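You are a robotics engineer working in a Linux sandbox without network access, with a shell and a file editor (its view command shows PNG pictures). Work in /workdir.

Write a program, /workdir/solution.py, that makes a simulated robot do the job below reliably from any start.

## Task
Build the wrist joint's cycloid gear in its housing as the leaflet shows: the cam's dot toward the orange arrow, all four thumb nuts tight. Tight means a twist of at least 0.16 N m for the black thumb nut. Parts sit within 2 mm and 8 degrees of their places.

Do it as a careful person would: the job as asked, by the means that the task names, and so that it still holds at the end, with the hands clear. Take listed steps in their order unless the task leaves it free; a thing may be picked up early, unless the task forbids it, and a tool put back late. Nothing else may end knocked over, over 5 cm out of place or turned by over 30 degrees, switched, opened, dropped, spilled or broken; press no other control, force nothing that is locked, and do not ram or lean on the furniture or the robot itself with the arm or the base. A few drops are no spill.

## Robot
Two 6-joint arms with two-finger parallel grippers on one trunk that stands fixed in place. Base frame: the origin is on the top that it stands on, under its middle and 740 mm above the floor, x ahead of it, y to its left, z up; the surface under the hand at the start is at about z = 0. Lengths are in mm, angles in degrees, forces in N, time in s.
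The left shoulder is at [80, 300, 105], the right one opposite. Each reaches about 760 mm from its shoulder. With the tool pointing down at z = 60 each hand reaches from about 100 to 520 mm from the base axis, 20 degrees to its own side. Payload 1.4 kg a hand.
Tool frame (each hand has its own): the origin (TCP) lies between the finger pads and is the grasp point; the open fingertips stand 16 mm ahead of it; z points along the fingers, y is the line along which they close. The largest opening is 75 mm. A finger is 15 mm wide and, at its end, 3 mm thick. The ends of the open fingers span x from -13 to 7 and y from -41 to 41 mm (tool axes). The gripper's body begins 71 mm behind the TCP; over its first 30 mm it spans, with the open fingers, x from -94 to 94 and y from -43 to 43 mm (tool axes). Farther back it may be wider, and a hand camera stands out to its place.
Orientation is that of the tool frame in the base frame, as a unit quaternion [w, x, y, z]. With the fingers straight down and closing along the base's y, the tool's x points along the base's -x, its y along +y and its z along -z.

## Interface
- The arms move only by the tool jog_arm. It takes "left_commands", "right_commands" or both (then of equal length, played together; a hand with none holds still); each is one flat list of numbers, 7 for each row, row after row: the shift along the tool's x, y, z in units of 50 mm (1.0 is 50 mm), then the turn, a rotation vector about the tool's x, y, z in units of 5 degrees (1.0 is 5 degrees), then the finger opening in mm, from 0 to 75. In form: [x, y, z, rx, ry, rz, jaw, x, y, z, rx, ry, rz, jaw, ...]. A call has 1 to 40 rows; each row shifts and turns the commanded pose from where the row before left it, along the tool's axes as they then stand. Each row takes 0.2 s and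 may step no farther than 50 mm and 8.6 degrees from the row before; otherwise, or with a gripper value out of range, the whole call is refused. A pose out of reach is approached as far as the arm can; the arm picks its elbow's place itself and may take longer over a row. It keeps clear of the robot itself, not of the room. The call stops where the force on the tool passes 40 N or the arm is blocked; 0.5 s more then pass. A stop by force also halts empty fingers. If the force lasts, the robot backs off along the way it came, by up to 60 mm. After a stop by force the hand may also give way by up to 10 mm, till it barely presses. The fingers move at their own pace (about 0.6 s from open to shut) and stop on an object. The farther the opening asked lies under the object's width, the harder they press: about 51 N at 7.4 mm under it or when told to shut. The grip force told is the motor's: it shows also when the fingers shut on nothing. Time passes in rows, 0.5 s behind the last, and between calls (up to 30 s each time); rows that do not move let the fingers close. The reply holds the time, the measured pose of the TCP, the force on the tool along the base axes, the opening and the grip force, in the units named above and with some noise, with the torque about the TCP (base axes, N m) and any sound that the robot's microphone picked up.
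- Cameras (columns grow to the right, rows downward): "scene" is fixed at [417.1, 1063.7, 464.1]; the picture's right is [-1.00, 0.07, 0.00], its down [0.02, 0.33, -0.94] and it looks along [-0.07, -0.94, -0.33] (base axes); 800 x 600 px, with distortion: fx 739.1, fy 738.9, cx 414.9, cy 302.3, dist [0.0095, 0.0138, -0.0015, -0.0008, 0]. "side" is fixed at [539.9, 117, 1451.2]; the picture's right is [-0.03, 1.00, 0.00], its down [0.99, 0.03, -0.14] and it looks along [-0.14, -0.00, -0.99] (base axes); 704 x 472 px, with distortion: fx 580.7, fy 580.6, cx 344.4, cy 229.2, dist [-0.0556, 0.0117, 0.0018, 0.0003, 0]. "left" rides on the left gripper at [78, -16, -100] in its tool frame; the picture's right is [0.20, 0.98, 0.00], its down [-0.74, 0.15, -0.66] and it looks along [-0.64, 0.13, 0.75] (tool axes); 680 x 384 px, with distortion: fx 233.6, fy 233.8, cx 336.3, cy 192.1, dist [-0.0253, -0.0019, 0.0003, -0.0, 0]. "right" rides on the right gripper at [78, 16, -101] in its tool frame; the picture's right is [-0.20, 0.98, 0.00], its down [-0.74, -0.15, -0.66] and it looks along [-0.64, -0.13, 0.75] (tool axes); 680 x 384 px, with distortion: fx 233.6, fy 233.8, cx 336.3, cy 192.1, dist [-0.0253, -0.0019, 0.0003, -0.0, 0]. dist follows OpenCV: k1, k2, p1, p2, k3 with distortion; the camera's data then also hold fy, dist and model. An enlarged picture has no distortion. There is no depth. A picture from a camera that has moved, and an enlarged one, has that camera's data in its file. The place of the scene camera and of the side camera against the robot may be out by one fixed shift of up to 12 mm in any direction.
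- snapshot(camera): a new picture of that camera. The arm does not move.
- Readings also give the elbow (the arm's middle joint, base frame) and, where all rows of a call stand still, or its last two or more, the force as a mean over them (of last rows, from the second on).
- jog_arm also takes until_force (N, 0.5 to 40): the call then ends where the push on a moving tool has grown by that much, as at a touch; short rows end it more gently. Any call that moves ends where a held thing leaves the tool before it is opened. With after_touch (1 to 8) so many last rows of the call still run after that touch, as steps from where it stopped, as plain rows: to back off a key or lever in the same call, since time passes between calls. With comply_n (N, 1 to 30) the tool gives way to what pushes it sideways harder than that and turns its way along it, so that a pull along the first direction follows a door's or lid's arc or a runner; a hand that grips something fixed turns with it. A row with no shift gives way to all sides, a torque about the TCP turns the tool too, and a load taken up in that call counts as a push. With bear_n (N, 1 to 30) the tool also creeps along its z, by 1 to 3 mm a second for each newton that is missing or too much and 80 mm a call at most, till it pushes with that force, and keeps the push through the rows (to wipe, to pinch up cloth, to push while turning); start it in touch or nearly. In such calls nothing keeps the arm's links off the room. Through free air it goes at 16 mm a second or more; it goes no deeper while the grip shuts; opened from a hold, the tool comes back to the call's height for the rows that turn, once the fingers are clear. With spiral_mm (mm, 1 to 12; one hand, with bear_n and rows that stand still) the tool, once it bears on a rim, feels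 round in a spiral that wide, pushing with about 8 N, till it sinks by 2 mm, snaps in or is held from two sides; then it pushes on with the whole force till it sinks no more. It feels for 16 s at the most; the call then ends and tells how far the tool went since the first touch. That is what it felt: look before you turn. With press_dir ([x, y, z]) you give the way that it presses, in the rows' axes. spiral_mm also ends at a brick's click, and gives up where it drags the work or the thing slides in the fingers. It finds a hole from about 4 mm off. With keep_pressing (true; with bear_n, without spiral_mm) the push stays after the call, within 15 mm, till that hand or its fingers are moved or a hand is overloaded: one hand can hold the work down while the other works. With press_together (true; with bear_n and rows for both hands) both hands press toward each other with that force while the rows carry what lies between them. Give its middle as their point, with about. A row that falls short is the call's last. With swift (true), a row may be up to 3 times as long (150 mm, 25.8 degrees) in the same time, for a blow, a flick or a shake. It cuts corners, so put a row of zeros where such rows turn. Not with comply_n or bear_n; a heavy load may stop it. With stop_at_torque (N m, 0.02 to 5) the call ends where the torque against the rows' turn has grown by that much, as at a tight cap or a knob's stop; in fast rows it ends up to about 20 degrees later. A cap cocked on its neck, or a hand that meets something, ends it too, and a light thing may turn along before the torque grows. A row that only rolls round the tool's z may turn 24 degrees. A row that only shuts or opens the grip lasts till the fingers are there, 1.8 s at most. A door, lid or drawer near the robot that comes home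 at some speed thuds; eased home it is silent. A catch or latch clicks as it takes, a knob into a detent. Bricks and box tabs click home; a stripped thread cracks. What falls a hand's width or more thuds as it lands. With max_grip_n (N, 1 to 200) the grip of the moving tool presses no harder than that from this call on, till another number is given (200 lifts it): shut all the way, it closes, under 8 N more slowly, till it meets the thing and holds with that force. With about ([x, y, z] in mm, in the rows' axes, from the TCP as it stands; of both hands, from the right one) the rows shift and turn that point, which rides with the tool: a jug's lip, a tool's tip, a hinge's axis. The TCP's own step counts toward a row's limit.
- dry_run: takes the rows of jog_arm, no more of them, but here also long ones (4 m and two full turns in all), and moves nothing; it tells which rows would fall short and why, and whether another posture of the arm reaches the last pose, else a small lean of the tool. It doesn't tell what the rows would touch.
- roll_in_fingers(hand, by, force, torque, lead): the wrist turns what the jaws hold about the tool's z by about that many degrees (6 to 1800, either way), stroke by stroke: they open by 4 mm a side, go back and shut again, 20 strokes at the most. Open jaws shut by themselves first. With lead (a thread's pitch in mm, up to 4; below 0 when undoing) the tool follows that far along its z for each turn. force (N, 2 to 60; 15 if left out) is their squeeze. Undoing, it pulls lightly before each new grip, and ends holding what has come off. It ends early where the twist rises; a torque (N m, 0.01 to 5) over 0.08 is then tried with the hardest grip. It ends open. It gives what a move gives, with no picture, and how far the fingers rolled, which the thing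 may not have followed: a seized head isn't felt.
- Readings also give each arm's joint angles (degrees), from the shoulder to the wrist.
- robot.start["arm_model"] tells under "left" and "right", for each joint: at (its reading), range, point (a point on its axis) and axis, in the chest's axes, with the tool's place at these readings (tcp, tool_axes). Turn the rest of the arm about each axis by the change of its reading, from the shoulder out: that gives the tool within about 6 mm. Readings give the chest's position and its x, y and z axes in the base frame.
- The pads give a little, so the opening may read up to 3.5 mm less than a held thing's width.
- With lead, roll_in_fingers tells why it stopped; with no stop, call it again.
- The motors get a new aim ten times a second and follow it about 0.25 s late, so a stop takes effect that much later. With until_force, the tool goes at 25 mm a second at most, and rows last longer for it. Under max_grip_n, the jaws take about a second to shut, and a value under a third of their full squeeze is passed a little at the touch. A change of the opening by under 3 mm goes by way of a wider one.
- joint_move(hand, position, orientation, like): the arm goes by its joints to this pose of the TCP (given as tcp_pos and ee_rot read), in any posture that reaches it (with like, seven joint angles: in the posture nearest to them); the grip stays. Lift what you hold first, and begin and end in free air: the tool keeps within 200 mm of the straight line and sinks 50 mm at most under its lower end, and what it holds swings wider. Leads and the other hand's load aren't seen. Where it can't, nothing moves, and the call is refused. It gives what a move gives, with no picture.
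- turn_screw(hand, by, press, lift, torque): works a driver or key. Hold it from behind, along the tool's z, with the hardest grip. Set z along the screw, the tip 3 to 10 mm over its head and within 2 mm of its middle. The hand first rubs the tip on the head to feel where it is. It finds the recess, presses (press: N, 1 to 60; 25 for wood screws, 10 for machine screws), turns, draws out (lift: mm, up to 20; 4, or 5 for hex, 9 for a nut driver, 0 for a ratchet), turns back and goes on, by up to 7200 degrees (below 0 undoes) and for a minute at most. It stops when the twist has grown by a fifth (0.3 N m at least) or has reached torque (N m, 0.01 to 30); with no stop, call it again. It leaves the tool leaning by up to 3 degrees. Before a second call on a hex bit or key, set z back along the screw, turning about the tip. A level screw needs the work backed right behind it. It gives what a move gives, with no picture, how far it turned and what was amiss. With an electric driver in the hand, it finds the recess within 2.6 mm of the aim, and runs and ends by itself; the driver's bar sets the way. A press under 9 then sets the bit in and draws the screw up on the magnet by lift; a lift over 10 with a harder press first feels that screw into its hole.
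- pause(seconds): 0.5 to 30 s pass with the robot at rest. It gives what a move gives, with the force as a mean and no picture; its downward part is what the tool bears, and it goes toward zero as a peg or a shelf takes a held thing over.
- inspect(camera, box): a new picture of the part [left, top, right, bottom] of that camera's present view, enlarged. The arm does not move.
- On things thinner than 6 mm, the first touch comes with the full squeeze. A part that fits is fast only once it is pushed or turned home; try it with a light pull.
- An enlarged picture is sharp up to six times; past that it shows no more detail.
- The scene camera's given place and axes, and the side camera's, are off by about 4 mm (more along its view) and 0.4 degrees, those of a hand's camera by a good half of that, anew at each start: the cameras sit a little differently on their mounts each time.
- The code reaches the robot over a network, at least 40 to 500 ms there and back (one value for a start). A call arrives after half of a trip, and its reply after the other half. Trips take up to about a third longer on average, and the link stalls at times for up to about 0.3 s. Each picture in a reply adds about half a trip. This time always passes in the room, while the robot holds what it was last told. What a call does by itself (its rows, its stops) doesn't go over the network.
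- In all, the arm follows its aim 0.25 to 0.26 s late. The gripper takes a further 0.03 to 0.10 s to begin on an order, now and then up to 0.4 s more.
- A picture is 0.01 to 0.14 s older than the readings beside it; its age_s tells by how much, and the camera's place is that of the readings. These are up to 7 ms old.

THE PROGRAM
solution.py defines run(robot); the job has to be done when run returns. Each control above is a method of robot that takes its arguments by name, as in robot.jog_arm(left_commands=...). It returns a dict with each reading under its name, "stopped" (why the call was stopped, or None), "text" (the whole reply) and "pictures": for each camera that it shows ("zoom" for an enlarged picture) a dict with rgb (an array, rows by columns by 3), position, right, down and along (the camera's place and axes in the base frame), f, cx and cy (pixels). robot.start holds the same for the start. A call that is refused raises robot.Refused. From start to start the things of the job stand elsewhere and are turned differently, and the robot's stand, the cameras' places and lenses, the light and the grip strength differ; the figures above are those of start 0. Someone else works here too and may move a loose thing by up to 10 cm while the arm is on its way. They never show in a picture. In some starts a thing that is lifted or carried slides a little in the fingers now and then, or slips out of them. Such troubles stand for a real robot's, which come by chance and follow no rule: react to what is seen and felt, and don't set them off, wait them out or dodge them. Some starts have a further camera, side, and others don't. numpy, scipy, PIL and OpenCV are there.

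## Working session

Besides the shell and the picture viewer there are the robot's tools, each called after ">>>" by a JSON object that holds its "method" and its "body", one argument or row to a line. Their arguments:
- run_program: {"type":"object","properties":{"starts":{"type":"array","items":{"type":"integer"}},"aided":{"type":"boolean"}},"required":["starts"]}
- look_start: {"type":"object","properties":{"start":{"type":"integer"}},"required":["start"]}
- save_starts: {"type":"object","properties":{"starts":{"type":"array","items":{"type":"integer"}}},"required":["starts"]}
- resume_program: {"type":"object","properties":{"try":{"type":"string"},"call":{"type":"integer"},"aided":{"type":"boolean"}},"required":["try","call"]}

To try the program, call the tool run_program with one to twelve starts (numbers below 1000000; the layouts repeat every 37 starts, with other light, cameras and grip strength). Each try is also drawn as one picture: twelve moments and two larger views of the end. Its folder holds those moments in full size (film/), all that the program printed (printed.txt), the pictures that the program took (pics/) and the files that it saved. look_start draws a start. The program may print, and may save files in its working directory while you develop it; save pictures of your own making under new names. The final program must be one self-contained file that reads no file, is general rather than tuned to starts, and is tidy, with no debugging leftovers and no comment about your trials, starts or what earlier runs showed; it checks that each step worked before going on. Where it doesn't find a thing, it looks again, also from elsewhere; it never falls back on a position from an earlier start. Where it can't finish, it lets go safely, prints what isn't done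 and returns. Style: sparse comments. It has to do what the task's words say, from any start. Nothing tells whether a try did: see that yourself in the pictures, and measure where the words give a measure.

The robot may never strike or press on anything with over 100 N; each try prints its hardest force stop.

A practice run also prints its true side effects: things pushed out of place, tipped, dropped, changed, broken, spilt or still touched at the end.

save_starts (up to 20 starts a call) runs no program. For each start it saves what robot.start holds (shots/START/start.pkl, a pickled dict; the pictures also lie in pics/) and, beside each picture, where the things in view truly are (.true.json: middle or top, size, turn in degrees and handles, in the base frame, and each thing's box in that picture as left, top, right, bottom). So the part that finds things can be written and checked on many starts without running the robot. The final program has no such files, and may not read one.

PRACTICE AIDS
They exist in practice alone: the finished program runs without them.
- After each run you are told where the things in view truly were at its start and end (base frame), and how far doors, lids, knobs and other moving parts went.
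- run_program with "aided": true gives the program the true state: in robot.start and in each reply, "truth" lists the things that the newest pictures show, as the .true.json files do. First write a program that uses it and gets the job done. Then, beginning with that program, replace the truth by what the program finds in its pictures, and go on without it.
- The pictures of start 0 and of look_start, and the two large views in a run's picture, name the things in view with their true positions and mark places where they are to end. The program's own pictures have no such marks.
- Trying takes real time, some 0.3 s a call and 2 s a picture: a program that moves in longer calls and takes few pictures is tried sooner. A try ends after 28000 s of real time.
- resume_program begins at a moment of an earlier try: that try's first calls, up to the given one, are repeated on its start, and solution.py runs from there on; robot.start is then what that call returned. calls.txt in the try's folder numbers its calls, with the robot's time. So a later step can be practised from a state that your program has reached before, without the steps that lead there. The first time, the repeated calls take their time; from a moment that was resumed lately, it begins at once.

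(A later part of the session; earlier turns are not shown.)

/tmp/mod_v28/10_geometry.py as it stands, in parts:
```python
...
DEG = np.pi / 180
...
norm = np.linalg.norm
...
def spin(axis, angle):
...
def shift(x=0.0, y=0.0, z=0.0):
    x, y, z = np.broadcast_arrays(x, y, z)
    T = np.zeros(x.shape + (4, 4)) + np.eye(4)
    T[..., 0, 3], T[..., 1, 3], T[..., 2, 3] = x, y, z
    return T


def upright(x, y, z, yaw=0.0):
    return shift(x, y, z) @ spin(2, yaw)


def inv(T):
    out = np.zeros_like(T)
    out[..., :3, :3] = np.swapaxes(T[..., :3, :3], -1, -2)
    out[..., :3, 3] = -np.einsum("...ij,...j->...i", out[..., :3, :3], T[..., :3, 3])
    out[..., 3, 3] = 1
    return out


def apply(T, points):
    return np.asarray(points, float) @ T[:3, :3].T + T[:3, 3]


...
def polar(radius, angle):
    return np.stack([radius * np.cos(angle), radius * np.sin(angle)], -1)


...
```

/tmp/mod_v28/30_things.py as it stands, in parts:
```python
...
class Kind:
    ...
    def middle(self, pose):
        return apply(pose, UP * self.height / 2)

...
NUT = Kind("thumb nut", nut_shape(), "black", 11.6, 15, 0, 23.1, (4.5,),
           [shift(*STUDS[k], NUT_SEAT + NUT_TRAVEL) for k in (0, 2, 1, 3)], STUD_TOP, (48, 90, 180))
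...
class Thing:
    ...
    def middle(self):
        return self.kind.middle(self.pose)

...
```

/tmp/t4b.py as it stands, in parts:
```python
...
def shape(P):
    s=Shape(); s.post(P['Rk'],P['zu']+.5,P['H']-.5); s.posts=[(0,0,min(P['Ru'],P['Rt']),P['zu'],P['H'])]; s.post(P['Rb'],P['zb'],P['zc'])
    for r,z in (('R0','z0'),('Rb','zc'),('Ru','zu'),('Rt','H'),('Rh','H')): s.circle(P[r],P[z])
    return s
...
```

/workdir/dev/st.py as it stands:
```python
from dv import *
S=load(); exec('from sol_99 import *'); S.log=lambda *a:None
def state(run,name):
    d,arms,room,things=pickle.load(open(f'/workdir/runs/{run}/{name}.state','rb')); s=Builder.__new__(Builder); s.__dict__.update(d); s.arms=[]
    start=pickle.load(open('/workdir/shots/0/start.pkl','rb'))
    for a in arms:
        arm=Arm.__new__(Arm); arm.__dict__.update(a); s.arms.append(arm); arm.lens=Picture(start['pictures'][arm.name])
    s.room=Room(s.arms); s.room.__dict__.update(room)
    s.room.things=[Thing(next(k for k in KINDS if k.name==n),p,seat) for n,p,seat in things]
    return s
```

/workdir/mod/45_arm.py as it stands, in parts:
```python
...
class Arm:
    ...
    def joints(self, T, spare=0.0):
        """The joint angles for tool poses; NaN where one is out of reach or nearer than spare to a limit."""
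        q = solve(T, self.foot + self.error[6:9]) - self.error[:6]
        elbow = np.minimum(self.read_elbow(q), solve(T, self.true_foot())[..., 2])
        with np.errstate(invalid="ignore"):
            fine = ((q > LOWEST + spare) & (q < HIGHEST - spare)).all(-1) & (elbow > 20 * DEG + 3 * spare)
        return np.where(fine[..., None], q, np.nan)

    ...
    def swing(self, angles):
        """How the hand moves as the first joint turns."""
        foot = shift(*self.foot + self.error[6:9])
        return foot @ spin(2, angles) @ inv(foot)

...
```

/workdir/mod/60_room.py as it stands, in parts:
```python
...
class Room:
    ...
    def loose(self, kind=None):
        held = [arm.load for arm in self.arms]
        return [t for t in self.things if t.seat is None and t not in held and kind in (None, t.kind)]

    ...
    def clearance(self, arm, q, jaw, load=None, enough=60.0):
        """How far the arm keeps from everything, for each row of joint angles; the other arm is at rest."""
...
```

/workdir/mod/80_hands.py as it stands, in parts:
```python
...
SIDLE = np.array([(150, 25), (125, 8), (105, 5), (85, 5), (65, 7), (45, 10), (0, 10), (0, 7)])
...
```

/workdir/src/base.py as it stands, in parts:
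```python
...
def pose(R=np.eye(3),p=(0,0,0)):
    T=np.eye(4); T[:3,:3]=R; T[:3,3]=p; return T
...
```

```bash
cd /workdir && cat mod/75_plan.py mod/80_hands.py
```

```text
# ---------------------------------------------------------------- choosing grasps

PITCHES = np.array([-24, -12, 0, 10, 18, 26, 34, 42, 50]) * DEG
ALL_PITCHES = np.arange(-36, 53, 4) * DEG
HOVER = 42.0
SPARE_OPENING = 10.0


def grasp(tip, pitch, turn, offset=0.0):
    """The tool's pose in a level frame under a part, with the lowest corner of the fingertips at the height tip."""
    height = tip + 5 * np.cos(pitch) + 6.5 * abs(np.sin(pitch))
    return spin(2, turn) @ shift(offset, 0, height) @ spin(1, np.pi - pitch) @ shift(-0.5, 0, -11)


def stands(pose):
    return tilt_of(pose) < 30 * DEG


def footing(kind, pose):
    """The frame in which the grasps on a part are given."""
    if stands(pose):
        return pose
    heading = np.arctan2(pose[1, 2], pose[0, 2]) if tilt_of(pose) < 165 * DEG else 0.0
    return upright(*kind.waist(pose)[:2], kind.lowest(pose), heading)


def grasps(kind, pitches=PITCHES, offsets=(0,), tips=None):
    """Rows of grasps that go evenly round a standing part, and how ill each suits for setting it in."""
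    count = {DISC: 7, FLANGE: 35}.get(kind, 36)
    turns = np.arange(count) * 2 * np.pi / count
    # The disc is taken by two of its pins, as its rim has to go between the rollers.
    sides = ((0, DISC_PINS[1, 0]), (np.pi, -DISC_PINS[1, 0])) if kind is DISC else ((0, 0),)
    options, unsuited = [], []
    for (rank, tip), pitch, offset, (first, ahead) in product(enumerate(tips or kind.tips), pitches, offsets, sides):
        # How far the fingers' ends pass the part's axis, just under its top.
        bite = (np.sign(pitch) * offset + 5 * abs(np.sin(pitch)) - 6.5 * np.cos(pitch)
                + (kind.height - 2.5 - tip) / np.tan(max(abs(pitch), 0.1)))
        if bite < 2.5:
            continue
        options.append(grasp(tip, pitch, first + turns, ahead + offset))
        # With a corner of the cover toward it, the camera still sees two edges of the housing.
        blinded = 2 * np.cos(2 * turns) ** 2 * (kind is COVER)
        unsuited.append(0.8 * rank + abs(offset) + ((pitch / DEG - (20 if kind is COVER else 10)) / 18) ** 2 + blinded)
    return np.array(options), np.array(unsuited)


def makeshift_grasps(kind, pose, rough=False):
    """Grasps for moving a part about, and how ill each suits for standing it up; rough ones come from any side."""
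    if stands(pose):
        options, unsuited = grasps(kind, ALL_PITCHES, (0, -3, 3), (*kind.tips, kind.height - 5.5))
        return options, 0.3 * unsuited
    tip = max(2.5, kind.waist(pose)[2] - kind.lowest(pose) - 7)
    turns = np.arange(0, 360, 15 if rough or tilt_of(pose) > 165 * DEG else 180) * DEG
    options = np.array([grasp(tip + rise, pitch, turns) for rise in (0, 3) for pitch in ALL_PITCHES])
    high = np.repeat([0, 1.5], len(ALL_PITCHES))[:, None]
    if rough:
        return options, high + 2 * np.sin(2 * turns) ** 2
    holds = inv(footing(kind, pose) @ options) @ pose
    left = np.min([tilt_of(grasp(0, pitch, 0) @ holds) for pitch in ALL_PITCHES[1:-1]], 0)
    return options, high + (left - left.min()) / (5 * DEG)


def hooks(thing, out, side):
    """Tool poses that lay the shut fingers on a part, their headings beside out, and how ill each suits.

    They bear on its far edge or, for a drag to the left (side 1) or the right (-1), on the edge that trails."""
    points = apply(thing.pose, thing.kind.shape.samples[:, :3])
    points = points[norm(points - thing.middle(), axis=1) < 30]
    rolls = -side * np.array([60, 68, 76]) if side else (-105, -90, -75, -60, 60, 75, 90, 105)
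    bites = range(9, 30, 4) if side else (8, 5)
    heading, pitch, roll, bite = np.array(list(product(range(-48, 49, 4), range(43, 74, 3), rolls, bites))).T
    edges = points[(points @ np.c_[polar(0.3, out + (heading - 90 * side) * DEG), np.ones(len(heading))].T).argmax(0)]
    across = -3 if side else np.interp(abs(roll), (75, 90, 105), (-6, 0, 7))
    tools = (upright(*edges.T, out + heading * DEG) @ spin(1, np.pi - pitch * DEG) @ upright(0, 0, bite - 16, roll * DEG)
             @ shift(across, np.sign(roll) * (3 + bite / 7)))
    return tools, heading, abs(roll) / 20 if side else ((pitch - 40) / 10) ** 2 + 8 - bite + abs(abs(roll) - 90) / 15


def backed_off(tools, distance):
    """Tool poses drawn back, halfway between upward and along the fingers."""
    return shift(*np.moveaxis(unit(UP - tools[..., :3, 2]) * distance, -1, 0)) @ tools


def alike(costs, kind):
    """For each grasp, the least cost among those that the part's symmetry makes the same."""
    count = costs.shape[-1]
    folds = kind.folds or count
    return np.tile(costs.reshape(*costs.shape[:-1], folds, count // folds).min(-2), folds)


@dataclass
class Plan:
    cost: float = np.inf
    arm: Arm = None
    thing: Thing = None
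    grasp: np.ndarray = None
    direct: bool = False
    spare: float = SPARE_OPENING
    rough: bool = False


def cheapest(*plans):
    return min(plans, key=lambda plan: plan.cost, default=Plan())


class Planner(Scout):
    def effort(self, arm, path, jaw):
        """What it costs to lead the tool along path (stages by poses)."""
        q = arm.joints(path.reshape(len(path), -1, 4, 4), 2.5 * DEG)
        cost = np.full(q.shape[1], np.inf)
        rows = np.nonzero(~np.isnan(q).any((0, 2)))[0]
        if len(rows):
            rows = rows[self.room.clearance(arm, q[0, rows], jaw, enough=2) > 0.8]
        if len(rows):
            q = q[:, rows]
            gap = np.min([self.room.clearance(arm, stage, jaw, enough=9) for stage in q[1:]], 0)
            spare = np.minimum(q - LOWEST, HIGHEST - q).min((0, 2))
            cost[rows] = (np.where(gap > 1.5, (6 / gap.clip(1.5) - 1).clip(0) * 1.5, np.inf)
                          + (q[0, :, 4] / (35 * DEG)) ** 2 + 0.4 * (q[0, :, 5] / (90 * DEG)) ** 2
                          + (1 - spare / (8 * DEG)).clip(0) + 1.5 * arm.strain(q[0]) ** 2)
            if path[..., 0, 3].min() < 220:
                cost[rows] += 0.5 * np.maximum(*(self.room.crowding(arm, q[stage], jaw) for stage in (0, -1)))
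        return cost.reshape(path.shape[1:-2])

    def table_effort(self, arm, tools, jaw):
        """The cost of coming down to these poses and leaving them; more where the housing blocks the view."""
        path = np.array([backed_off(tools, distance) for distance in (0, 5, 20, HOVER)])
        back = inv(self.room.housing)
        eyes, tips = (path[-1] @ arm.mount())[..., :3, 3], (tools @ shift(z=14))[..., :3, 3]
        sight = apply(back, np.linspace(tips, eyes, 14)[1:].reshape(-1, 3))
        blind = (distance_to(HOUSING_BULK, sight) < 0).reshape(13, *tools.shape[:-2]).any(0)
        return self.effort(arm, path, jaw) + 3.5 * blind

    def take_effort(self, thing, options, spare):
        tools, jaw = footing(thing.kind, thing.pose) @ options, thing.kind.width + spare
        if thing.on_table():
            return np.array([self.table_effort(arm, tools, jaw) for arm in self.arms])
        return np.array([self.seat_effort(arm, tools, jaw, HOVER) for arm in self.arms])

    def seat_effort(self, arm, tools, jaw, rise):
        return self.effort(arm, np.array([shift(z=z) @ tools for z in (0, 4, rise / 3, rise * 2 / 3, rise)]), jaw)

    def free_spots(self, arm, thing, count):
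        """Places of the table, seen to be bare, where a part may be put down within easy reach."""
        room = self.room
        gaps = np.full(len(self.cells), 45.0)
        solids = [f[:2] for f in room.fixtures()] + [(t.kind.shape, t.pose) for t in room.loose() if t is not thing]
        for shape, pose in solids:
            gaps = np.minimum(gaps, distance_to(shape, apply(inv(pose), self.cells + 3 * UP)) - thing.kind.radius)
        beside = distance_to(HOUSING_BULK, apply(inv(room.housing), self.cells + 3 * UP)) - thing.kind.radius
        gaps = np.minimum(gaps, beside - 25)
        home = min(self.arms, key=lambda other: norm(other.foot - room.housing[:3, 3]))
        score = gaps / 12 - norm(self.cells - thing.middle(), axis=1) / 250
        score -= ((norm(self.cells - home.foot, axis=1) - 330) / 150) ** 2
        score -= ((norm(self.cells - arm.foot, axis=1) - 400) / 220) ** 2
        score[~self.bare | (gaps < 10) | (self.cells[:, 0] < 60)] = -np.inf
        spots = []
        while len(spots) < count and np.isfinite(score.max()):
            spots.append(self.cells[score.argmax()])
            score[norm(self.cells - spots[-1], axis=1) < 70] = -np.inf
        return spots

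    def best_of(self, thing, options, costs, direct=False, spare=SPARE_OPENING, rough=False):
        costs = costs + thing.misses * self.rng.uniform(0, 3, costs.shape)
        arm, row, column = np.unravel_index(costs.argmin(), costs.shape)
        return Plan(costs.min(), self.arms[arm], thing, options[row, column], direct, spare, rough)

    def plan_move(self, thing):
        """The best way to take a part up so as to put it down elsewhere on the table."""
        plan = Plan()
        if stands(thing.pose):
            options, unsuited = grasps(thing.kind)
            plan = self.best_of(thing, options, self.take_effort(thing, options, SPARE_OPENING) + 0.2 * unsuited)
        options, unsuited = makeshift_grasps(thing.kind, thing.pose)
        for spare, extra in ((SPARE_OPENING, 1), (6, 4)):
            if plan.cost > extra + 5:
                costs = self.take_effort(thing, options, spare) + unsuited + extra
                plan = cheapest(plan, self.best_of(thing, options, costs, spare=spare))
        if plan.cost > 9 and not stands(thing.pose) and thing.kind.radius < 20:
            options, unsuited = makeshift_grasps(thing.kind, thing.pose, True)
            costs = self.take_effort(thing, options, 12) + unsuited + 8 + 3 * thing.moves
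            plan = cheapest(plan, self.best_of(thing, options, costs, spare=12, rough=True))
        return plan

    def plan(self, thing, seat):
        """The best way to bring a part to its seat: at once, or by way of another place on the table."""
        kind = thing.kind
        options, unsuited = grasps(kind)
        target = self.room.housing @ kind.seats[seat]
        fit = np.array([self.seat_effort(arm, target @ options, kind.width + 5, hover_height(kind, seat))
                        + (norm(arm.foot - target[:3, 3]) / 450) ** 3 for arm in self.arms])
        fit = alike(fit, kind) + unsuited
        plan, detour = Plan(), fit.min() + 3.5 + 3 * thing.moves
        if stands(thing.pose):
            plan = self.best_of(thing, options, self.take_effort(thing, options, SPARE_OPENING) + fit, True)
        if plan.cost > detour:
            move = self.plan_move(thing)
            move.cost += detour
            plan = cheapest(plan, move)
        return plan


def hover_height(kind, seat):
    """How far over its seat a part is clear of all that stands on the housing."""
    return (BEARING.mouth if kind in (BEARING, COVER, NUT) else STUD_TOP) + 9 - kind.seats[seat][2, 3]


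# ---------------------------------------------------------------- taking up and putting down

# How the hand sidles up to a part that it cannot come down on: how far aside and how high.
SIDLE = np.array([(150, 25), (125, 8), (105, 5), (85, 5), (65, 7), (45, 10), (0, 10), (0, 7)])


class Handler(Planner):
    def sight(self, arm, thing, tool):
        """Comes to a pose over a part and measures it; None if it is no longer where it was."""
        kind, room, planned = thing.kind, self.room, thing.pose
        points = cage(thing.pose, kind.radius * 0.65, kind.height)
        screens = room.screens(arm, thing, near=points[0])
        q, looker = self.vantage(arm, tool, points, screens, 0.9), arm
        by_housing = norm(thing.middle() - room.housing[:3, 3]) < 150
        blind = by_housing and self.in_view(arm, q[None], points, arm.jaw, screens).mean() < 0.55
        if blind:
            looker = self.take_outlook(points, screens)
        else:
            self.go(arm, q)
        self.notice(looker)
        if thing not in room.things:
            return None
        pose = self.measure(looker, thing)
        if pose is None:
            self.lose(thing)
            return None
        if blind:
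            correction = room.housing @ inv(self.look_at_housing(looker, room.housing))
            pose = correction @ pose
            if thing.on_table():
                pose = toward_table(kind, pose, (correction @ looker.camera())[:3, 3])
        moved = step_of(inv(footing(kind, planned)) @ footing(kind, pose))
        log("sight", kind.name, arm.name, "blind" * int(blind), "q", arm.q / DEG, "moved", moved / [DEG, DEG, DEG, 1, 1, 1], "lag", (arm.aimed() - arm.q) / DEG)  #dev
        thing.pose = shift(z=-kind.lowest(pose) * thing.on_table()) @ pose
        if norm(moved[3:5]) + 50 * norm(moved[:3]) > 14:
            return None
        if abs(arm.aimed() - arm.joints(tool)).max() > DEG:
            self.go(arm, arm.joints(tool), 15.0 if blind else 10.0)
        return self.look_at_housing(arm, room.housing) @ inv(room.housing) @ pose if blind else pose

    def measure(self, arm, thing):
        """The pose in which a loose part shows from here, on the table or astray on the housing; None if not there."""
        kind = thing.kind
        if thing.on_table():
            pose = self.identify(arm, [kind], thing.middle(), 12, thing)[1]
            if pose is None:
                return None
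            floor = kind.lowest(pose)
            return turned_like(shift(z=np.clip(floor, -4, 4) - floor) @ pose, thing.pose, kind)
        others = self.room.screens(arm, thing)
        picture = arm.zoom(cage(thing.pose, kind.radius + 9, kind.height))
        guesses = scan(picture, kind.shape, tilted(thing.pose, 6 * DEG), 6, others, size=130)[:5]
        fit = best_fit(picture, kind.shape, guesses, [0.1, 0.1, 0.1, 2, 2, 2], 1.5, others, thing.pose)
        log("  astray", kind.name, fit.quality, fit.count, show("astray", picture, (kind.shape, fit.pose, others)))  #dev
        return turned_like(fit.pose, thing.pose, kind) if fit.quality > 0.6 else None

    def pick(self, plan):
        """Takes up a part; False if things do not stand as the plan took them to."""
        arm, thing, kind = plan.arm, plan.thing, plan.thing.kind
        on_table = thing.on_table()

        def above(tool, distance):
            return backed_off(tool, distance) if on_table else shift(z=distance) @ tool

        arm.jaw = kind.width + plan.spare
        pose = self.sight(arm, thing, above(footing(kind, thing.pose) @ plan.grasp, HOVER))
        if pose is None:
            return False
        goal = footing(kind, pose) @ plan.grasp
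        on_map = arm.joints(footing(kind, thing.pose) @ plan.grasp)
        if np.isnan(arm.joints(goal) + on_map).any() or self.room.clearance(arm, on_map, arm.jaw) < 0:
            return False
        arm.steer(above(goal, 16))
        if plan.spare < SPARE_OPENING or arm.strain(on_map) > 0.3:
            for distance in (16, 3):
                arm.settle(above(goal, distance), 1.0)
                seen = self.measure(arm, thing)
                if seen is not None and norm(step_of(inv(pose) @ seen) * np.repeat([50, 1], 3)) < 14:
                    log("  again", (seen - pose)[:3, 3])  #dev
                    pose, goal = seen, footing(kind, seen) @ plan.grasp
                arm.nudge(above(goal, 3))
        else:
            arm.steer(above(goal, 3))
        arm.settle(goal)
        log("  at", (inv(goal) @ arm.tool())[:3, 3], "lag", (arm.aimed() - arm.q) / DEG)  #dev
        # Gently at first: a part that is caught by its edge would shoot out under the full squeeze.
        narrowest = min(kind.width, kind.height) if plan.rough else kind.width
        arm.grip(narrowest - 5, 7)
        log("  soft", arm.width, arm.reply[arm.name + "_gripper_force"])  #dev
        if arm.holds():
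            arm.grip(narrowest - 8.2)
        log("  width", arm.width, arm.reply[arm.name + "_gripper_force"], (inv(goal) @ arm.tool())[:3, 3])  #dev
        if not arm.holds() or arm.width > kind.width + (8 if plan.rough else 3):
            arm.grip(max(kind.width, arm.width) + plan.spare)
            arm.steer(above(goal, HOVER))
            return False
        arm.load, arm.hold = thing, inv(arm.tool()) @ pose
        arm.hold = shift(y=-kind.waist(arm.hold)[1]) @ arm.hold
        arm.first_hold = None if plan.rough else arm.hold
        arm.steer(above(goal, 20))
        arm.nudge(above(goal, HOVER))
        self.study_hold(arm)
        return True

    def study_hold(self, arm):
        """Measures how the part sits in the fingers."""
        kind, expected = arm.load.kind, arm.held_pose()
        if not arm.holds():
            raise Trouble(f"the {kind.name} has left the fingers")
        if arm.first_hold is None:
            return
        picture = arm.zoom(cage(expected, kind.radius + 5, kind.height))
        closing = np.outer(arm.hold[1, :3], arm.hold[1, :3])
        pivot = apply(inv(arm.hold), [0, 0, 11])
        lever = np.block([[np.eye(3), np.zeros((3, 3))], [np.cross(pivot, np.eye(3)).T, np.eye(3)]])

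        def doubt(size):
            turns = (0.3 * DEG) ** 2 * np.eye(3) + (size * DEG) ** 2 * (closing + np.diag([0, 0, 1.5]))
            shifts = size ** 2 * (np.eye(3) - closing) + 0.4 ** 2 * closing
            return lever @ block_diag(turns, shifts) @ lever.T

        others = self.room.screens(arm, arm.load, near=expected[:3, 3])
        guesses = scan(picture, kind.shape, [expected], 2.5, others, size=160) + [(0, expected)]
        fit = best_fit(picture, kind.shape, guesses, doubt(1.2), 1.0, others, arm.tool() @ arm.first_hold)
        if fit.count < 35:
            return
        if fit.quality < 0.8:
            about = arm.tool() @ shift(z=11)
            poses = [about @ spin(1, tilt * DEG) @ inv(about) @ expected @ spin(2, yaw * DEG)
                     for tilt in range(-30, 31, 5) for yaw in ((0, -6, 6) if kind.folds else (0,))]
            guesses = scan(picture, kind.shape, poses, 9, others, size=120)[:6]
            other = best_fit(picture, kind.shape, guesses, doubt(5), 2.0, others)
            if other.quality > max(0.7, fit.quality + 0.08):
                fit, arm.first_hold = other, inv(arm.tool()) @ other.pose
                log("  SLID", step_of(inv(expected) @ other.pose) / [DEG, DEG, DEG, 1, 1, 1])  #dev
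        log("  hold", kind.name, fit.quality, fit.count, (inv(arm.tool()) @ fit.pose - arm.first_hold)[:3, 3], step_of(inv(arm.tool() @ arm.first_hold) @ fit.pose)[:3] / DEG, show("hold", picture, (kind.shape, fit.pose, others)))  #dev
        if fit.quality > 0.6:
            arm.hold = inv(arm.tool()) @ fit.pose

    def let_go(self, arm, pose, spare):
        thing = arm.load
        thing.pose, arm.load = pose, None
        arm.grip(thing.kind.width + spare)

    def put_down(self, arm):
        """Puts the held part on a free place of the table, as upright as the arm can."""
        thing, kind = arm.load, arm.load.kind
        self.notice(arm)
        axis = arm.hold[:3, 2]
        pitches = wrap(np.arctan2(-axis[0], -axis[2]) + np.arange(0, 360, 4) * DEG)
        tools = spin(1, np.pi - pitches[abs(pitches - 6 * DEG) < 58 * DEG])
        tilts = tilt_of(tools @ arm.hold)
        middles = (tools @ arm.hold @ shift(z=kind.height / 2))[:, :3, 3]
        tools = shift(-middles[:, 0], -middles[:, 1], -kind.lowest(tools @ arm.hold)) @ tools
        drops = (2.5 - np.min([(tools @ shift(x, 0, 16))[:, 2, 3] for x in (-5.5, 7)], 0)).clip(0)
        tools = np.array([[shift(*spot) @ upright(0, 0, drops, heading * DEG) @ tools for heading in range(0, 360, 20)]
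                          for spot in self.free_spots(arm, thing, 6)])
        if tools.size == 0:
            raise Trouble(f"there is no room for the {kind.name}")
        costs = self.table_effort(arm, tools, kind.width + SPARE_OPENING) + drops / 2 + tilts / (4 * DEG)
        costs += 0.4 * np.arange(len(tools))[:, None, None]
        if not np.isfinite(costs.min()):
            raise Trouble(f"there is no way to put the {kind.name} down")
        goal = tools[np.unravel_index(costs.argmin(), costs.shape)]
        planned = goal @ arm.hold
        self.go(arm, arm.joints(backed_off(goal, HOVER)))
        self.study_hold(arm)
        goal = shift(z=max(0, -kind.lowest(goal @ arm.hold))) @ goal
        arm.steer(backed_off(goal, 12))
        arm.nudge(shift(z=-2) @ goal, 4)
        log("  put", kind.name, planned[:3, 3], tilt_of(planned) / DEG, "off", (arm.tool() - goal)[:3, 3])  #dev
        tilt = min((0, *kind.lies), key=lambda rest: abs(rest * DEG - tilt_of(planned)))
        rest = kind.resting(kind.middle(planned), tilt * DEG, np.arctan2(planned[1, 2], planned[0, 2]))
        self.let_go(arm, rest @ spin(2, yaw_of(inv(rest) @ planned)), SPARE_OPENING)
        thing.moves += 1
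        arm.steer(backed_off(goal, HOVER))

    def plan_pull(self, thing):
        """A way to drag a part that lies beyond grasp nearer, or else sideways out of a nook; None if there is none.

        That is an arm, a pose that lays its shut fingers on the part, and the motions of the way in and of the drag."""
        kind, room, middle = thing.kind, self.room, thing.middle()
        arm = min(self.arms, key=lambda other: norm(other.foot - middle))
        out = np.arctan2(*(middle - arm.foot)[1::-1])
        room.things.remove(thing)
        solids = [f[:2] for f in room.fixtures()] + [(t.kind.shape, t.pose) for t in room.things]

        def stages(length):
            return np.linspace(0, length, 1 + round(length / (0.75 * kind.radius)))

        best = (np.inf, None)
        for side, short in ((0, 0), (0, 6), (0, 12), (0, 18), (-1, 0), (1, 0)):
            tools, heading, costs = hooks(thing, out, side)
            if side:
                turn = side / norm(middle - arm.foot)
                way_in, drags = arm.swing(turn * SIDLE[:, 0]) @ shift(z=SIDLE[:, 1]), [(arm.swing(turn * stages(60)), 0)]
            else:
                way_in = shift(z=[HOVER, 18, 8])
                drags = [(shift(*polar(-stages(length), out + aside * DEG).T), ((aside - heading) / 10) ** 2 - length / 15)
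                         for length, aside in product((85, 55, 30), range(-45, 46, 15))]
            reached = shift(*polar(-short, out)) @ tools
            costs = costs + self.effort(arm, np.r_[shift(z=[-1, 0]), way_in][:, None] @ reached, 0)
            order = np.argsort(costs)[:25]
            for drag, extra in drags:
                track = drag[1:, :3] @ np.r_[middle[:2], 3, 1]
                if all(distance_to(shape, apply(inv(pose), track)).min() > kind.radius + 4 for shape, pose in solids):
                    total = (costs + extra)[order] + self.effort(arm, shift(z=-1) @ drag[:, None] @ reached[order], 0)
                    best = min(best, (total.min(), (arm, tools[order[total.argmin()]], way_in, drag)), key=lambda b: b[0])
            if best[1]:
                break
        room.things.append(thing)
        return best[1]

    def pull_near(self, thing, arm, tool, way_in, drag):
        """Draws a part that lies beyond grasp over the table, and leaves by the way it came."""
        arm.jaw, hook = 0.0, shift(*-thing.middle()) @ tool
        shortfalls = np.outer(np.arange(0, 25, 1.5), unit((arm.foot - thing.middle()) * (1, 1, 0)))

        def laid_on(part, rises=(-6, way_in[-2, 2, 3])):
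            """The fingers on the part's far edge, or as near to that as the arm gets."""
            tools = shift(*(thing.kind.middle(part) + shortfalls).T) @ hook
            return tools[np.isnan(arm.joints(shift(z=rises)[:, None] @ tools)).any((0, 2)).argmin()]

        passage = way_in[:-2] @ laid_on(thing.pose, way_in[:-2, 2, 3])
        self.go(arm, arm.joints(passage[0]))
        try:
            arm.follow(passage[1:])
            pose = self.sight(arm, thing, passage[-1])
            if pose is None:
                return
            for lead in way_in[-2:]:
                arm.follow([lead @ laid_on(pose)])
                seen = self.measure(arm, thing)
                log("  hook", tilt_of(hook) / DEG, None if seen is None else (seen - pose)[:3, 3], arm.q / DEG, arm.force, self.room.clearance(arm, arm.q, 0), show("hook", arm.snapshot(), (LEAFLET, self.room.leaflet if self.room.leaflet is not None else np.eye(4))))  #dev
                pose = pose if seen is None else seen
            log("  short", (laid_on(pose) - shift(*thing.kind.middle(pose)) @ hook)[:3, 3])  #dev
            self.drag_along(arm, thing, pose, laid_on(pose), drag)
            arm.nudge(shift(z=(passage[-1] - arm.tool())[2, 3]) @ arm.tool())
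            self.notice(arm)
        finally:
            arm.follow(passage[-2::-1])

    def drag_along(self, arm, thing, pose, tool, drag):
        """Presses lightly on a part and moves the hand, for as long as the part is seen to follow."""
        arm.settle(shift(z=4) @ tool, 1.0)
        path = arm.joints(shift(z=-6) @ drag @ tool)
        if np.isnan(path).any():
            raise Trouble(f"the {thing.kind.name} is out of reach")
        path += arm.aimed() - arm.q
        arm.move(path[:1], 4)
        log("  press", (arm.tool() - tool)[:3, 3], arm.force, show("press", arm.zoom(cage(pose, 30, 20))))  #dev
        start = shift(z=-thing.kind.lowest(pose)) @ pose
        for q in path[1:]:
            arm.move([q], 5)
            thing.pose = shift(*(arm.tool() - tool)[:2, 3]) @ start
            seen = self.measure(arm, thing)
            log("  pulled", (arm.tool() - tool)[:3, 3], arm.force, None if seen is None else ((seen - thing.pose)[:3, 3], tilt_of(seen) / DEG))  #dev
            if seen is not None and norm((thing.kind.middle(seen) - thing.middle())[:2]) > 6:
                thing.pose = shift(z=-thing.kind.lowest(seen)) @ seen
                return
```

```bash
cd /workdir && cat mod/90_job.py mod/60_room.py
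```

```text
# ---------------------------------------------------------------- the job

class Builder(Fitter):
    def handle(self, plan, seat):
        thing = plan.thing
        thing.misses += 1
        if self.pick(plan):
            thing.misses = 0
            if not (plan.direct and self.set_in(plan.arm, seat)):
                self.lift(plan.arm)
                self.put_down(plan.arm)
        elif thing.misses > 3 and thing in self.room.things:
            self.lose(thing)

    def work_on(self, kind, seat):
        """Takes one step toward filling a seat."""
        room = self.room
        if self.fallen:
            return self.search_gear(self.fallen.pop())
        self.survey(lambda: room.loose(kind), 10)
        if not room.loose(kind):
            self.dismissed, self.fallen = [], [kind]
            raise Trouble(f"no {kind.name} is to be seen")
        plan = Plan()
        things = sorted(room.loose(kind), key=lambda t: (t.on_table(), norm(t.middle() - room.housing[:3, 3])))
        for thing in things:
            plan = cheapest(plan, self.plan(thing, seat))
            if plan.cost < 12 or (np.isfinite(plan.cost) and not thing.on_table()):
                break
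        log("PLAN", kind.name, seat, plan.cost, plan.direct, plan.spare)  #dev
        if np.isfinite(plan.cost):
            return self.handle(plan, seat)
        for thing in things:
            if min(norm(arm.foot - thing.middle()) for arm in self.arms) > 600:
                pull = self.plan_pull(thing)
                if pull:
                    return self.pull_near(thing, *pull)
            for other in room.loose():
                if other is not thing and norm(other.middle() - thing.middle()) < other.kind.radius + 75:
                    plan = cheapest(plan, self.plan_move(other))
        if not np.isfinite(plan.cost):
            for thing in things:
                self.lose(thing)
            raise Trouble(f"no {kind.name} can be got at")
        self.handle(plan, seat)

    def clear_nuts_from_housing(self):
        """Moves away the nuts that could hardly be got at once the cover is on."""
        room = self.room
        self.survey(lambda: len(room.loose(NUT)) >= len(NUT.seats), 6)
        for thing in room.loose(NUT):
            if thing in room.things and norm(thing.middle() - room.housing[:3, 3]) < 190:
                room.things.append(Thing(COVER, room.housing @ COVER.seats[0], 0))
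                later = self.plan_move(thing).cost
                room.things.pop()
                plan = self.plan_move(thing)
                if later > plan.cost + 3:
                    self.handle(plan, None)

    def lift(self, arm):
        """Raises the hand till it, and what it holds, is clear of things nearby."""
        def gap(q):
            return self.room.clearance(arm, q, max(arm.jaw, arm.width), arm.cargo())[0]

        for rise in (40, 25, 12):
            if gap(arm.q) > 8:
                return
            raised = arm.joints(shift(z=rise) @ arm.tool())
            if not np.isnan(raised).any() and gap(raised) > min(gap(arm.q) - 2, 2):
                arm.nudge(shift(z=rise) @ arm.tool())

    def recover(self):
        """Gets both hands empty and into free air."""
        for arm in self.arms:
            if arm.load:
                with suppress(Trouble):
                    arm.grip(arm.jaw)
                if not arm.holds():
                    thing, arm.load = arm.load, None
                    thing.pose = arm.tool() @ arm.hold
                    self.lose(thing)
            elif arm.width > arm.jaw + 2:
                arm.grip(arm.width + SPARE_OPENING)
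            self.lift(arm)
            if arm.load:
                self.put_down(arm)

    def attempt(self, step):
        """Clears up after any earlier mishap and runs a step; tells whether it went through."""
        try:
            self.recover()
            step()
            return True
        except Trouble as trouble:
            print(f"Mishap: {trouble}.")
            log("TROUBLE", trouble)  #dev
            return False

    def persist(self, step, done, tries):
        for _ in range(tries):
            if done():
                return
            self.attempt(step)
        if not done():
            raise Trouble("it did not work in several tries")

    def fill(self, kind):
        for seat in range(len(kind.seats)):
            self.persist(lambda: self.work_on(kind, seat), lambda: any(t.seat == seat for t in self.room.built(kind)), 40)

    def assemble(self):
        self.set_up()
        self.survey(lambda: not self.missing(), 14)
        _save(self, "survey")  #dev
        for kind in KINDS:
            if kind is COVER:
                self.attempt(self.clear_nuts_from_housing)
            self.fill(kind)
            _save(self, kind.name.split()[-1])  #dev

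    def tighten_nuts(self):
        for nut in self.room.built(NUT):
            self.persist(lambda: self.tighten(nut), lambda: nut.tight, 4)

    def stand_back(self):
        for arm in self.arms:
            self.go(arm, arm.rest)

    def undone(self):
        left = [f"{len(kind.seats) - len(self.room.built(kind))} x {kind.name} not set in"
                for kind in KINDS if len(self.room.built(kind)) < len(kind.seats)]
        loose = len(NUT.seats) - sum(nut.tight for nut in self.room.built(NUT))
        return left + [f"{loose} x thumb nut not tight"] * bool(loose)


def run(robot):
    builder = Builder(robot)
    for stage in (builder.assemble, builder.tighten_nuts):
        try:
            stage()
        except Trouble as trouble:
            print(f"Giving up: {trouble}.")
    any(builder.attempt(builder.stand_back) for _ in range(3))
    print("Not done: " + ", ".join(builder.undone()) + "." if builder.undone() else "The gear is built.")

# ---------------------------------------------------------------- what stands where

class Room:
    def __init__(self, arms):
        self.arms = arms
        self.housing = None
        self.leaflet = None
        self.things = []

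    def loose(self, kind=None):
        held = [arm.load for arm in self.arms]
        return [t for t in self.things if t.seat is None and t not in held and kind in (None, t.kind)]

    def built(self, kind=None):
        return [t for t in self.things if t.seat is not None and kind in (None, t.kind)]

    def balls(self, arm, q, jaw, load=None):
        """The centres and radii of an arm's balls, with those of a (shape, hold) in its fingers."""
        balls = body_balls(arm.side, jaw)
        if load:
            points = apply(load[1], load[0].samples[::5, :3])
            balls = np.r_[balls, np.c_[np.full(len(points), 6), points, np.ones(len(points))]]
        links = arm.frames(q)[:, :, :3]
        centres = np.empty((len(q), len(balls), 3))
        for link in range(1, 7):
            own = balls[:, 0] == link
            centres[:, own] = balls[own, 1:4] @ links[:, link, :, :3].swapaxes(1, 2) + links[:, link, None, :, 3]
        return centres, balls[:, 4], balls[:, 0]

    def arm_bulk(self, arm, links=range(7)):
        centres, radii, link = self.balls(arm, arm.q[None], arm.width)
        return solid([(x, y, r, z - r, z + r) for (x, y, z), r, k in zip(centres[0], radii, link)
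                      if r > 9 and k in links])

    def fixtures(self):
        """The solids that stay put, each with its pose and the berth to give it."""
        found = [(shape, pose, 10) for shape, pose in POLE]
        found += [(ARM_FOOT, shift(*arm.true_foot()[:2]), 4) for arm in self.arms]
        if self.housing is not None:
            found += [(WALL, self.housing, 5), (HOUSING_FOOT, self.housing, 0)]
            unseen = [self.housing @ LEAFLET_PLACE @ shift(x, -10) for x in (-70, 70)]
            found += [(LEAFLET, pose, 1) for pose in (unseen if self.leaflet is None else [self.leaflet])]
        return found

    def screens(self, arm, but=None, near=None, parts=True):
        """What may hide a thing from an arm's camera, besides its own hand; near a point, only what stands there."""
        found = [(shape, pose) for shape, pose, _ in self.fixtures()]
        if near is None:
            found += [(self.arm_bulk(other, range(3 if other is arm else 7)), np.eye(4)) for other in self.arms]
        found += [(t.kind.shape, t.pose) for t in self.things if parts and t is not but and t is not arm.load
                  and (near is None or norm(t.middle() - near) < 150 + t.kind.radius)]
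        if arm.load and arm.load is not but:
            found.append((arm.load.kind.shape, arm.held_pose()))
        if self.housing is not None and but is not HOUSING:
            found += [(HOUSING, self.housing), (PLATE_MARGIN, self.housing)]
        return found

    def clearance(self, arm, q, jaw, load=None, enough=60.0):
        """How far the arm keeps from everything, for each row of joint angles; the other arm is at rest."""
        centres, radii, link = self.balls(arm, np.atleast_2d(q), jaw, load)
        gaps = np.minimum(centres[..., 2] - radii, enough)
        solids = [(shape, pose, berth, None) for shape, pose, berth in self.fixtures()]
        solids += [(t.kind.shape, t.pose, 0, t.kind.radius + t.kind.height) for t in self.things if t is not arm.load]
        if self.housing is not None:
            solids.append((HOUSING, self.housing, 0, 105))
        for shape, pose, berth, bound in solids:
            if bound:
                near = norm(centres - pose[:3, 3], axis=-1) - radii - bound < gaps.min(1, keepdims=True)
            else:
                near = np.broadcast_to(radii > 3 if shape is WALL else link > 1, gaps.shape)
            rows, columns = np.nonzero(near)
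            if len(rows):
                away = distance_to(shape, apply(inv(pose), centres[near])) - radii[columns] - berth
                gaps[near] = np.minimum(gaps[near], away)
        big = radii > 7
        other = self.arms[arm is self.arms[0]]
        there, sizes, _ = self.balls(other, other.rest[None], 75)
        for mine, theirs, size, berth in ((big, there[:, sizes > 7], sizes[sizes > 7], 20),
                                          (big & (link == 6), centres[:, link < 3], radii[link < 3], 0)):
            apart = norm(centres[:, mine, None] - theirs[:, None], axis=-1) - radii[mine, None] - size - berth
            gaps[:, mine] = np.minimum(gaps[:, mine], apart.min(-1))
        return gaps.min(1)

    def crowding(self, arm, q, jaw):
        """How deep the hand comes into the space that the robot keeps free round its own body."""
        centres, radii, link = self.balls(arm, q, jaw)
        hand = centres[:, link == 6]
        gaps = distance_to(BODY_BOXES, hand.reshape(-1, 3)).reshape(hand.shape[:2]) - radii[link == 6]
        return (17 - gaps.min(1)).clip(0)

    def route(self, arm, goal, berth, rng):
        """Corners of a short way in joint space that keeps a berth, less only near its ends."""
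        load, jaw = arm.cargo(), max(arm.jaw, arm.width)
        ends = np.array([arm.aimed(), goal])
        end_gaps = self.clearance(arm, ends, jaw, load)
        end_tools = arm.tool(ends)
        weights = np.array([1, 1, 0.8, 0.7, 0.6, 0.5])

        def free(q):
            away = norm(arm.tool(q)[:, None, :3, 3] - end_tools[:, :3, 3], axis=-1)
            needed = np.minimum(berth, (end_gaps - 1 - 0.15 * end_gaps.clip(0) + 0.08 * away).min(1))
            return self.clearance(arm, q, jaw, load, enough=berth + 1) >= needed

        def passable(a, b):
            return free(np.linspace(a, b, 3 + int(norm((b - a) * weights) / DEG / 1.2))).all()

        if passable(*ends):
            return ends[1:]
        raised = np.vstack([arm.joints(shift(z=rise) @ end_tools @ spin(1, -lean * DEG))
                            for rise, lean in ((30, 0), (60, 0), (60, 12), (110, 15), (170, 30))])
        swung = np.vstack([ends + np.array([turn, -rise, 0, 0, 0, 0]) * DEG for turn, rise in product((-8, 8), (1.5, 12))])
        nodes = np.r_[ends, raised[~np.isnan(raised[:, 0])], swung.clip(LOWEST, HIGHEST)]
        checked = {}
        for spread in (0.1, 0.25, 0.5):
            blend = rng.random((40, 1))
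            extra = ends[0] + blend * (ends[1] - ends[0])
            extra[:, 1:4] += rng.random((40, 1)) * (READY[1:4] - extra[:, 1:4])
            extra = np.clip(extra + rng.normal(0, spread, extra.shape), LOWEST, HIGHEST)
            extra = extra[(arm.strain(extra) < 0.5) & (extra[:, 1:4].sum(1) < 3.6)]
            nodes = np.r_[nodes, extra[free(extra)]]
            lengths = norm((nodes[:, None] - nodes) * weights, axis=-1) + 0.05
            for _ in range(60):
                for edge, good in checked.items():
                    if not good:
                        lengths[edge] = lengths[edge[::-1]] = np.inf
                before = dijkstra(lengths, indices=1, return_predecessors=True)[1]
                if before[0] < 0:
                    break
                way = [0]
                while way[-1] != 1:
                    way.append(before[way[-1]])
                for edge in zip(way, way[1:]):
                    if edge not in checked:
                        checked[edge] = passable(*nodes[list(edge)])
                    if not checked[edge]:
                        break
                else:
                    return nodes[way[1:]]
        raise Trouble(f"no free way for the {arm.name} arm")
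```

```bash
cd /workdir && cat dev/dv.py | head -30; cat > /tmp/t15.py <<'EOF'
import sys; sys.path.insert(0,'/workdir/dev')
from st import *
for run in ('029_start133','029_start22','029_start59','029_start96'):
    s=state(run,'survey')
    t=max(s.room.loose(NUT),key=lambda t:t.pose[0,3]); arm=s.arms[1]; s.room.things=[]
    m=t.middle(); out=np.arctan2(*(m-arm.foot)[1::-1]); kind=t.kind
    print(run,m,norm(m-arm.foot),apply(inv(s.room.leaflet),m))
    points = apply(t.pose, kind.shape.samples[:, :3])
    side=-1
    heading, pitch, roll, bite = np.array(list(product(range(-12, 33, 2), range(58, 78, 3), (60,68,76), range(9,30,4)))).T
    edges = points[(points @ np.c_[polar(0.3, out + (heading - 90 * side) * DEG), np.ones(len(heading))].T).argmax(0)]
    tools = (upright(*edges.T, out + heading * DEG) @ spin(1, np.pi - pitch * DEG) @ upright(0, 0, bite - 16, roll * DEG) @ shift(-3, 3+bite/7))
    def cl(T):
        q=arm.joints(T,2.5*DEG); ok=np.nonzero(~np.isnan(q).any(1))[0]; c=np.full(len(T),-99.)
        if len(ok): c[ok]=np.concatenate([s.room.clearance(arm,q[k],0,enough=30) for k in np.array_split(ok,20) if len(k)])
        return c
    turn=side/norm(m-arm.foot)
    way=np.r_[shift(z=[-1,0]),arm.swing(turn*SIDLE[:,0])@shift(z=SIDLE[:,1])]
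    C=np.array([cl(w@tools) for w in way])
    for name,score in (('all',C.min(0)),('hook',C[[0,1,-1,-2]].min(0))):
      for j in np.argsort(-score)[:4]:
        print('  ',name,heading[j],pitch[j],roll[j],bite[j],C[:,j].round(1))
EOF
python3 /tmp/t15.py
```

```text
import glob,json,pickle,sys,os,time
import numpy as np, cv2
def load(upto=99):
    src=''.join(open(f).read() for f in sorted(glob.glob('/workdir/mod/*.py')) if int(os.path.basename(f)[:2])<=upto)
    t='/tmp/tmp%d'%os.getpid(); open(t,'w').write(src); os.replace(t,'/tmp/sol_%d.py'%upto); sys.path.insert(0,'/tmp')
    return __import__('sol_%d'%upto)
np.set_printoptions(precision=2,suppress=True,linewidth=200)
def pdata(base):
    p=json.load(open(base+'.json')); p['rgb']=cv2.imread(base+'.png')[:,:,::-1].copy(); return p
def draw(S,pic,items,sc=1,gain=1.0,crop=None):
    im=cv2.resize(pic.rgb[:,:,::-1],None,fx=sc,fy=sc,interpolation=cv2.INTER_CUBIC)
    if gain!=1: im=(255*(im/255.)**(1/gain)).astype('u1')
    allu=[]
    for it,col in zip(items,[(0,0,255),(0,255,0),(255,0,255),(0,255,255)]*20):
        _,uv,_=S.outline(pic,*it); allu.append(uv)
        for u in uv: cv2.circle(im,tuple(int(x) for x in ((u+.5)*sc-.5)*16),16,col,-1,cv2.LINE_AA,4)
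    if crop and len(allu[0]):
        u=allu[0]*sc; c=(u.min(0)+u.max(0))/2; w=np.ptp(u,axis=0).max()*.62
        M=np.array([[crop/2/w,0,crop/2-c[0]*crop/2/w],[0,crop/2/w,crop/2-c[1]*crop/2/w]]); im=cv2.warpAffine(im,M,(crop,crop),flags=cv2.INTER_CUBIC)
    return im
def sheet(ims,cols,out='/workdir/v/a.png'):
    H=max(i.shape[0] for i in ims);W=max(i.shape[1] for i in ims)
    ims=[cv2.copyMakeBorder(i,0,H-i.shape[0],0,W-i.shape[1],0) for i in ims]
    while len(ims)%cols: ims.append(ims[0]*0)
    cv2.imwrite(out,np.vstack([np.hstack(ims[i:i+cols]) for i in range(0,len(ims),cols)]))
def label(im,s): cv2.putText(im,s,(3,14),0,.5,(0,255,255),1); return im
def truth(i):
    T=[]
    for f in sorted(glob.glob(f'/workdir/shots/{i%37}/pics/*.true.json')):
        for t in json.load(open(f))['things']:
029_start133 [ 776.96 -122.52    7.5 ] 738.6378999027457 [275.14 149.33   5.92]
   all 4 70 60 13 [ 1.3  1.3 21.1  3.6  2.3  5.1  8.1  3.8  1.3  1.3]
   all 2 67 68 13 [ 1.   1.  21.9  4.1  2.8  4.7  7.5  4.1  1.   1. ]
   all 4 73 68 13 [ 0.8  1.8 21.   3.4  2.5  4.7  7.7  4.3  1.7  2.1]
   all 2 70 76 13 [ 0.6  0.6 23.   5.1  1.8  5.1  7.7  3.9  0.6  0.6]
   hook 8 70 68 13 [ 3.6  3.6 23.5  6.2 -7.8 -1.4 -0.7 -1.   3.6  3.6]
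   hook 6 67 76 13 [ 3.8  3.4 26.4  8.8 -5.6  0.   0.8 -0.6  3.4  3.4]
   hook 10 70 60 13 [ 5.6  5.6 24.7  7.8 -6.  -3.4 -2.4  1.4  3.3  4.8]
   hook 8 70 76 13 [ 3.2  4.2 25.4  8.  -6.2 -3.9 -2.5  0.1  3.3  4.9]
029_start22 [ 775.58 -124.02    7.5 ] 736.9408938573512 [274.84 147.17   4.52]
   all 4 70 68 17 [ 1.2  1.7 24.2  6.5  2.2  7.8  8.6  4.6  2.9  4.4]
   all 4 70 60 17 [ 1.   1.5 23.4  5.8  3.8  7.3  9.9  5.7  3.5  3.6]
   all 2 67 76 17 [ 1.   1.5 27.   8.9  2.4  8.8  9.   4.9  3.   4.6]
   all 2 67 68 17 [ 0.9  1.4 24.3  6.4  4.5  7.   9.8  6.1  3.5  3.4]
   hook 10 70 60 17 [ 4.3  4.8 26.8  9.7 -4.2 -1.9 -0.7  3.1  5.3  6.9]
   hook 10 70 68 17 [ 4.3  4.8 27.2  9.9 -4.1 -3.5 -0.6  3.6  4.6  6.1]
   hook 8 67 76 17 [  4.3   4.8 -99.   11.3  -3.   -3.1  -0.7   3.2   4.8   6.3]
   hook 6 67 76 13 [ 3.9  3.9 26.6  8.9 -5.5 -1.5 -0.7 -0.2  4.   3.9]
029_start59 [ 779.08 -116.97    7.5 ] 742.0463387493794 [273.75 150.73   1.31]
   all 6 70 60 13 [ 0.6  1.1 21.7  4.3  1.   6.6  7.9  4.3  3.4  4.6]
   all 4 73 68 9 [ 0.2  0.2 18.   0.4  2.1  2.1  5.2  3.9  0.3  0.3]
   all 2 67 76 9 [ 0.2  0.2 21.5  3.5  0.8  3.7  6.4  3.   0.3  0.3]
   all 4 67 76 13 [ 0.6  1.1 24.8  6.8  0.2  7.3  7.4  3.9  3.1  4.5]
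   hook 10 70 68 13 [  3.2   3.7 -99.    7.2  -6.8  -2.4  -0.8   1.2   5.8   6.5]
   hook 8 70 76 9 [ 3.   3.  22.7  5.3 -8.8 -4.2 -2.8 -2.   3.1  3.1]
   hook 10 70 76 13 [ 2.9  3.4 26.2  8.9 -5.2 -4.5 -2.   2.4  5.   6.5]
   hook 8 67 68 9 [  2.9   2.9 -99.    4.5  -9.5  -3.6  -2.6  -2.1   3.    2.9]
029_start96 [ 769.53 -130.61    7.5 ] 729.51068762243 [278.31 134.62   8.64]
   all 4 67 76 29 [ 2.9  3.4 29.5 12.5  2.5  4.9  5.   5.1  7.6  6.9]
   all -2 64 76 25 [ 2.5  2.5 30.  15.   5.4 12.  11.4  6.4  2.4  2.4]
   all 4 70 60 29 [ 1.9  2.4 30.  12.8  2.3 10.   9.   4.9  3.3  4.6]
   all 2 67 76 29 [ 2.1  2.6 29.5 12.5  1.8  8.5  8.   4.   4.9  5. ]
   hook 8 70 60 25 [ 4.9  5.9 30.  13.  -1.  -1.   1.2  4.4  4.9  6.4]
   hook 6 70 60 25 [ 4.7  4.7 28.9 11.8 -2.4  2.8  2.4  2.1  4.6  4.6]
   hook 4 67 76 25 [ 4.5  5.5 30.  13.5  0.3  1.5  1.6  3.2  5.9  5.9]
   hook 6 67 76 25 [ 4.5  5.5 30.  13.5  1.1 -2.2  2.1  4.6  4.4  5.9]
```

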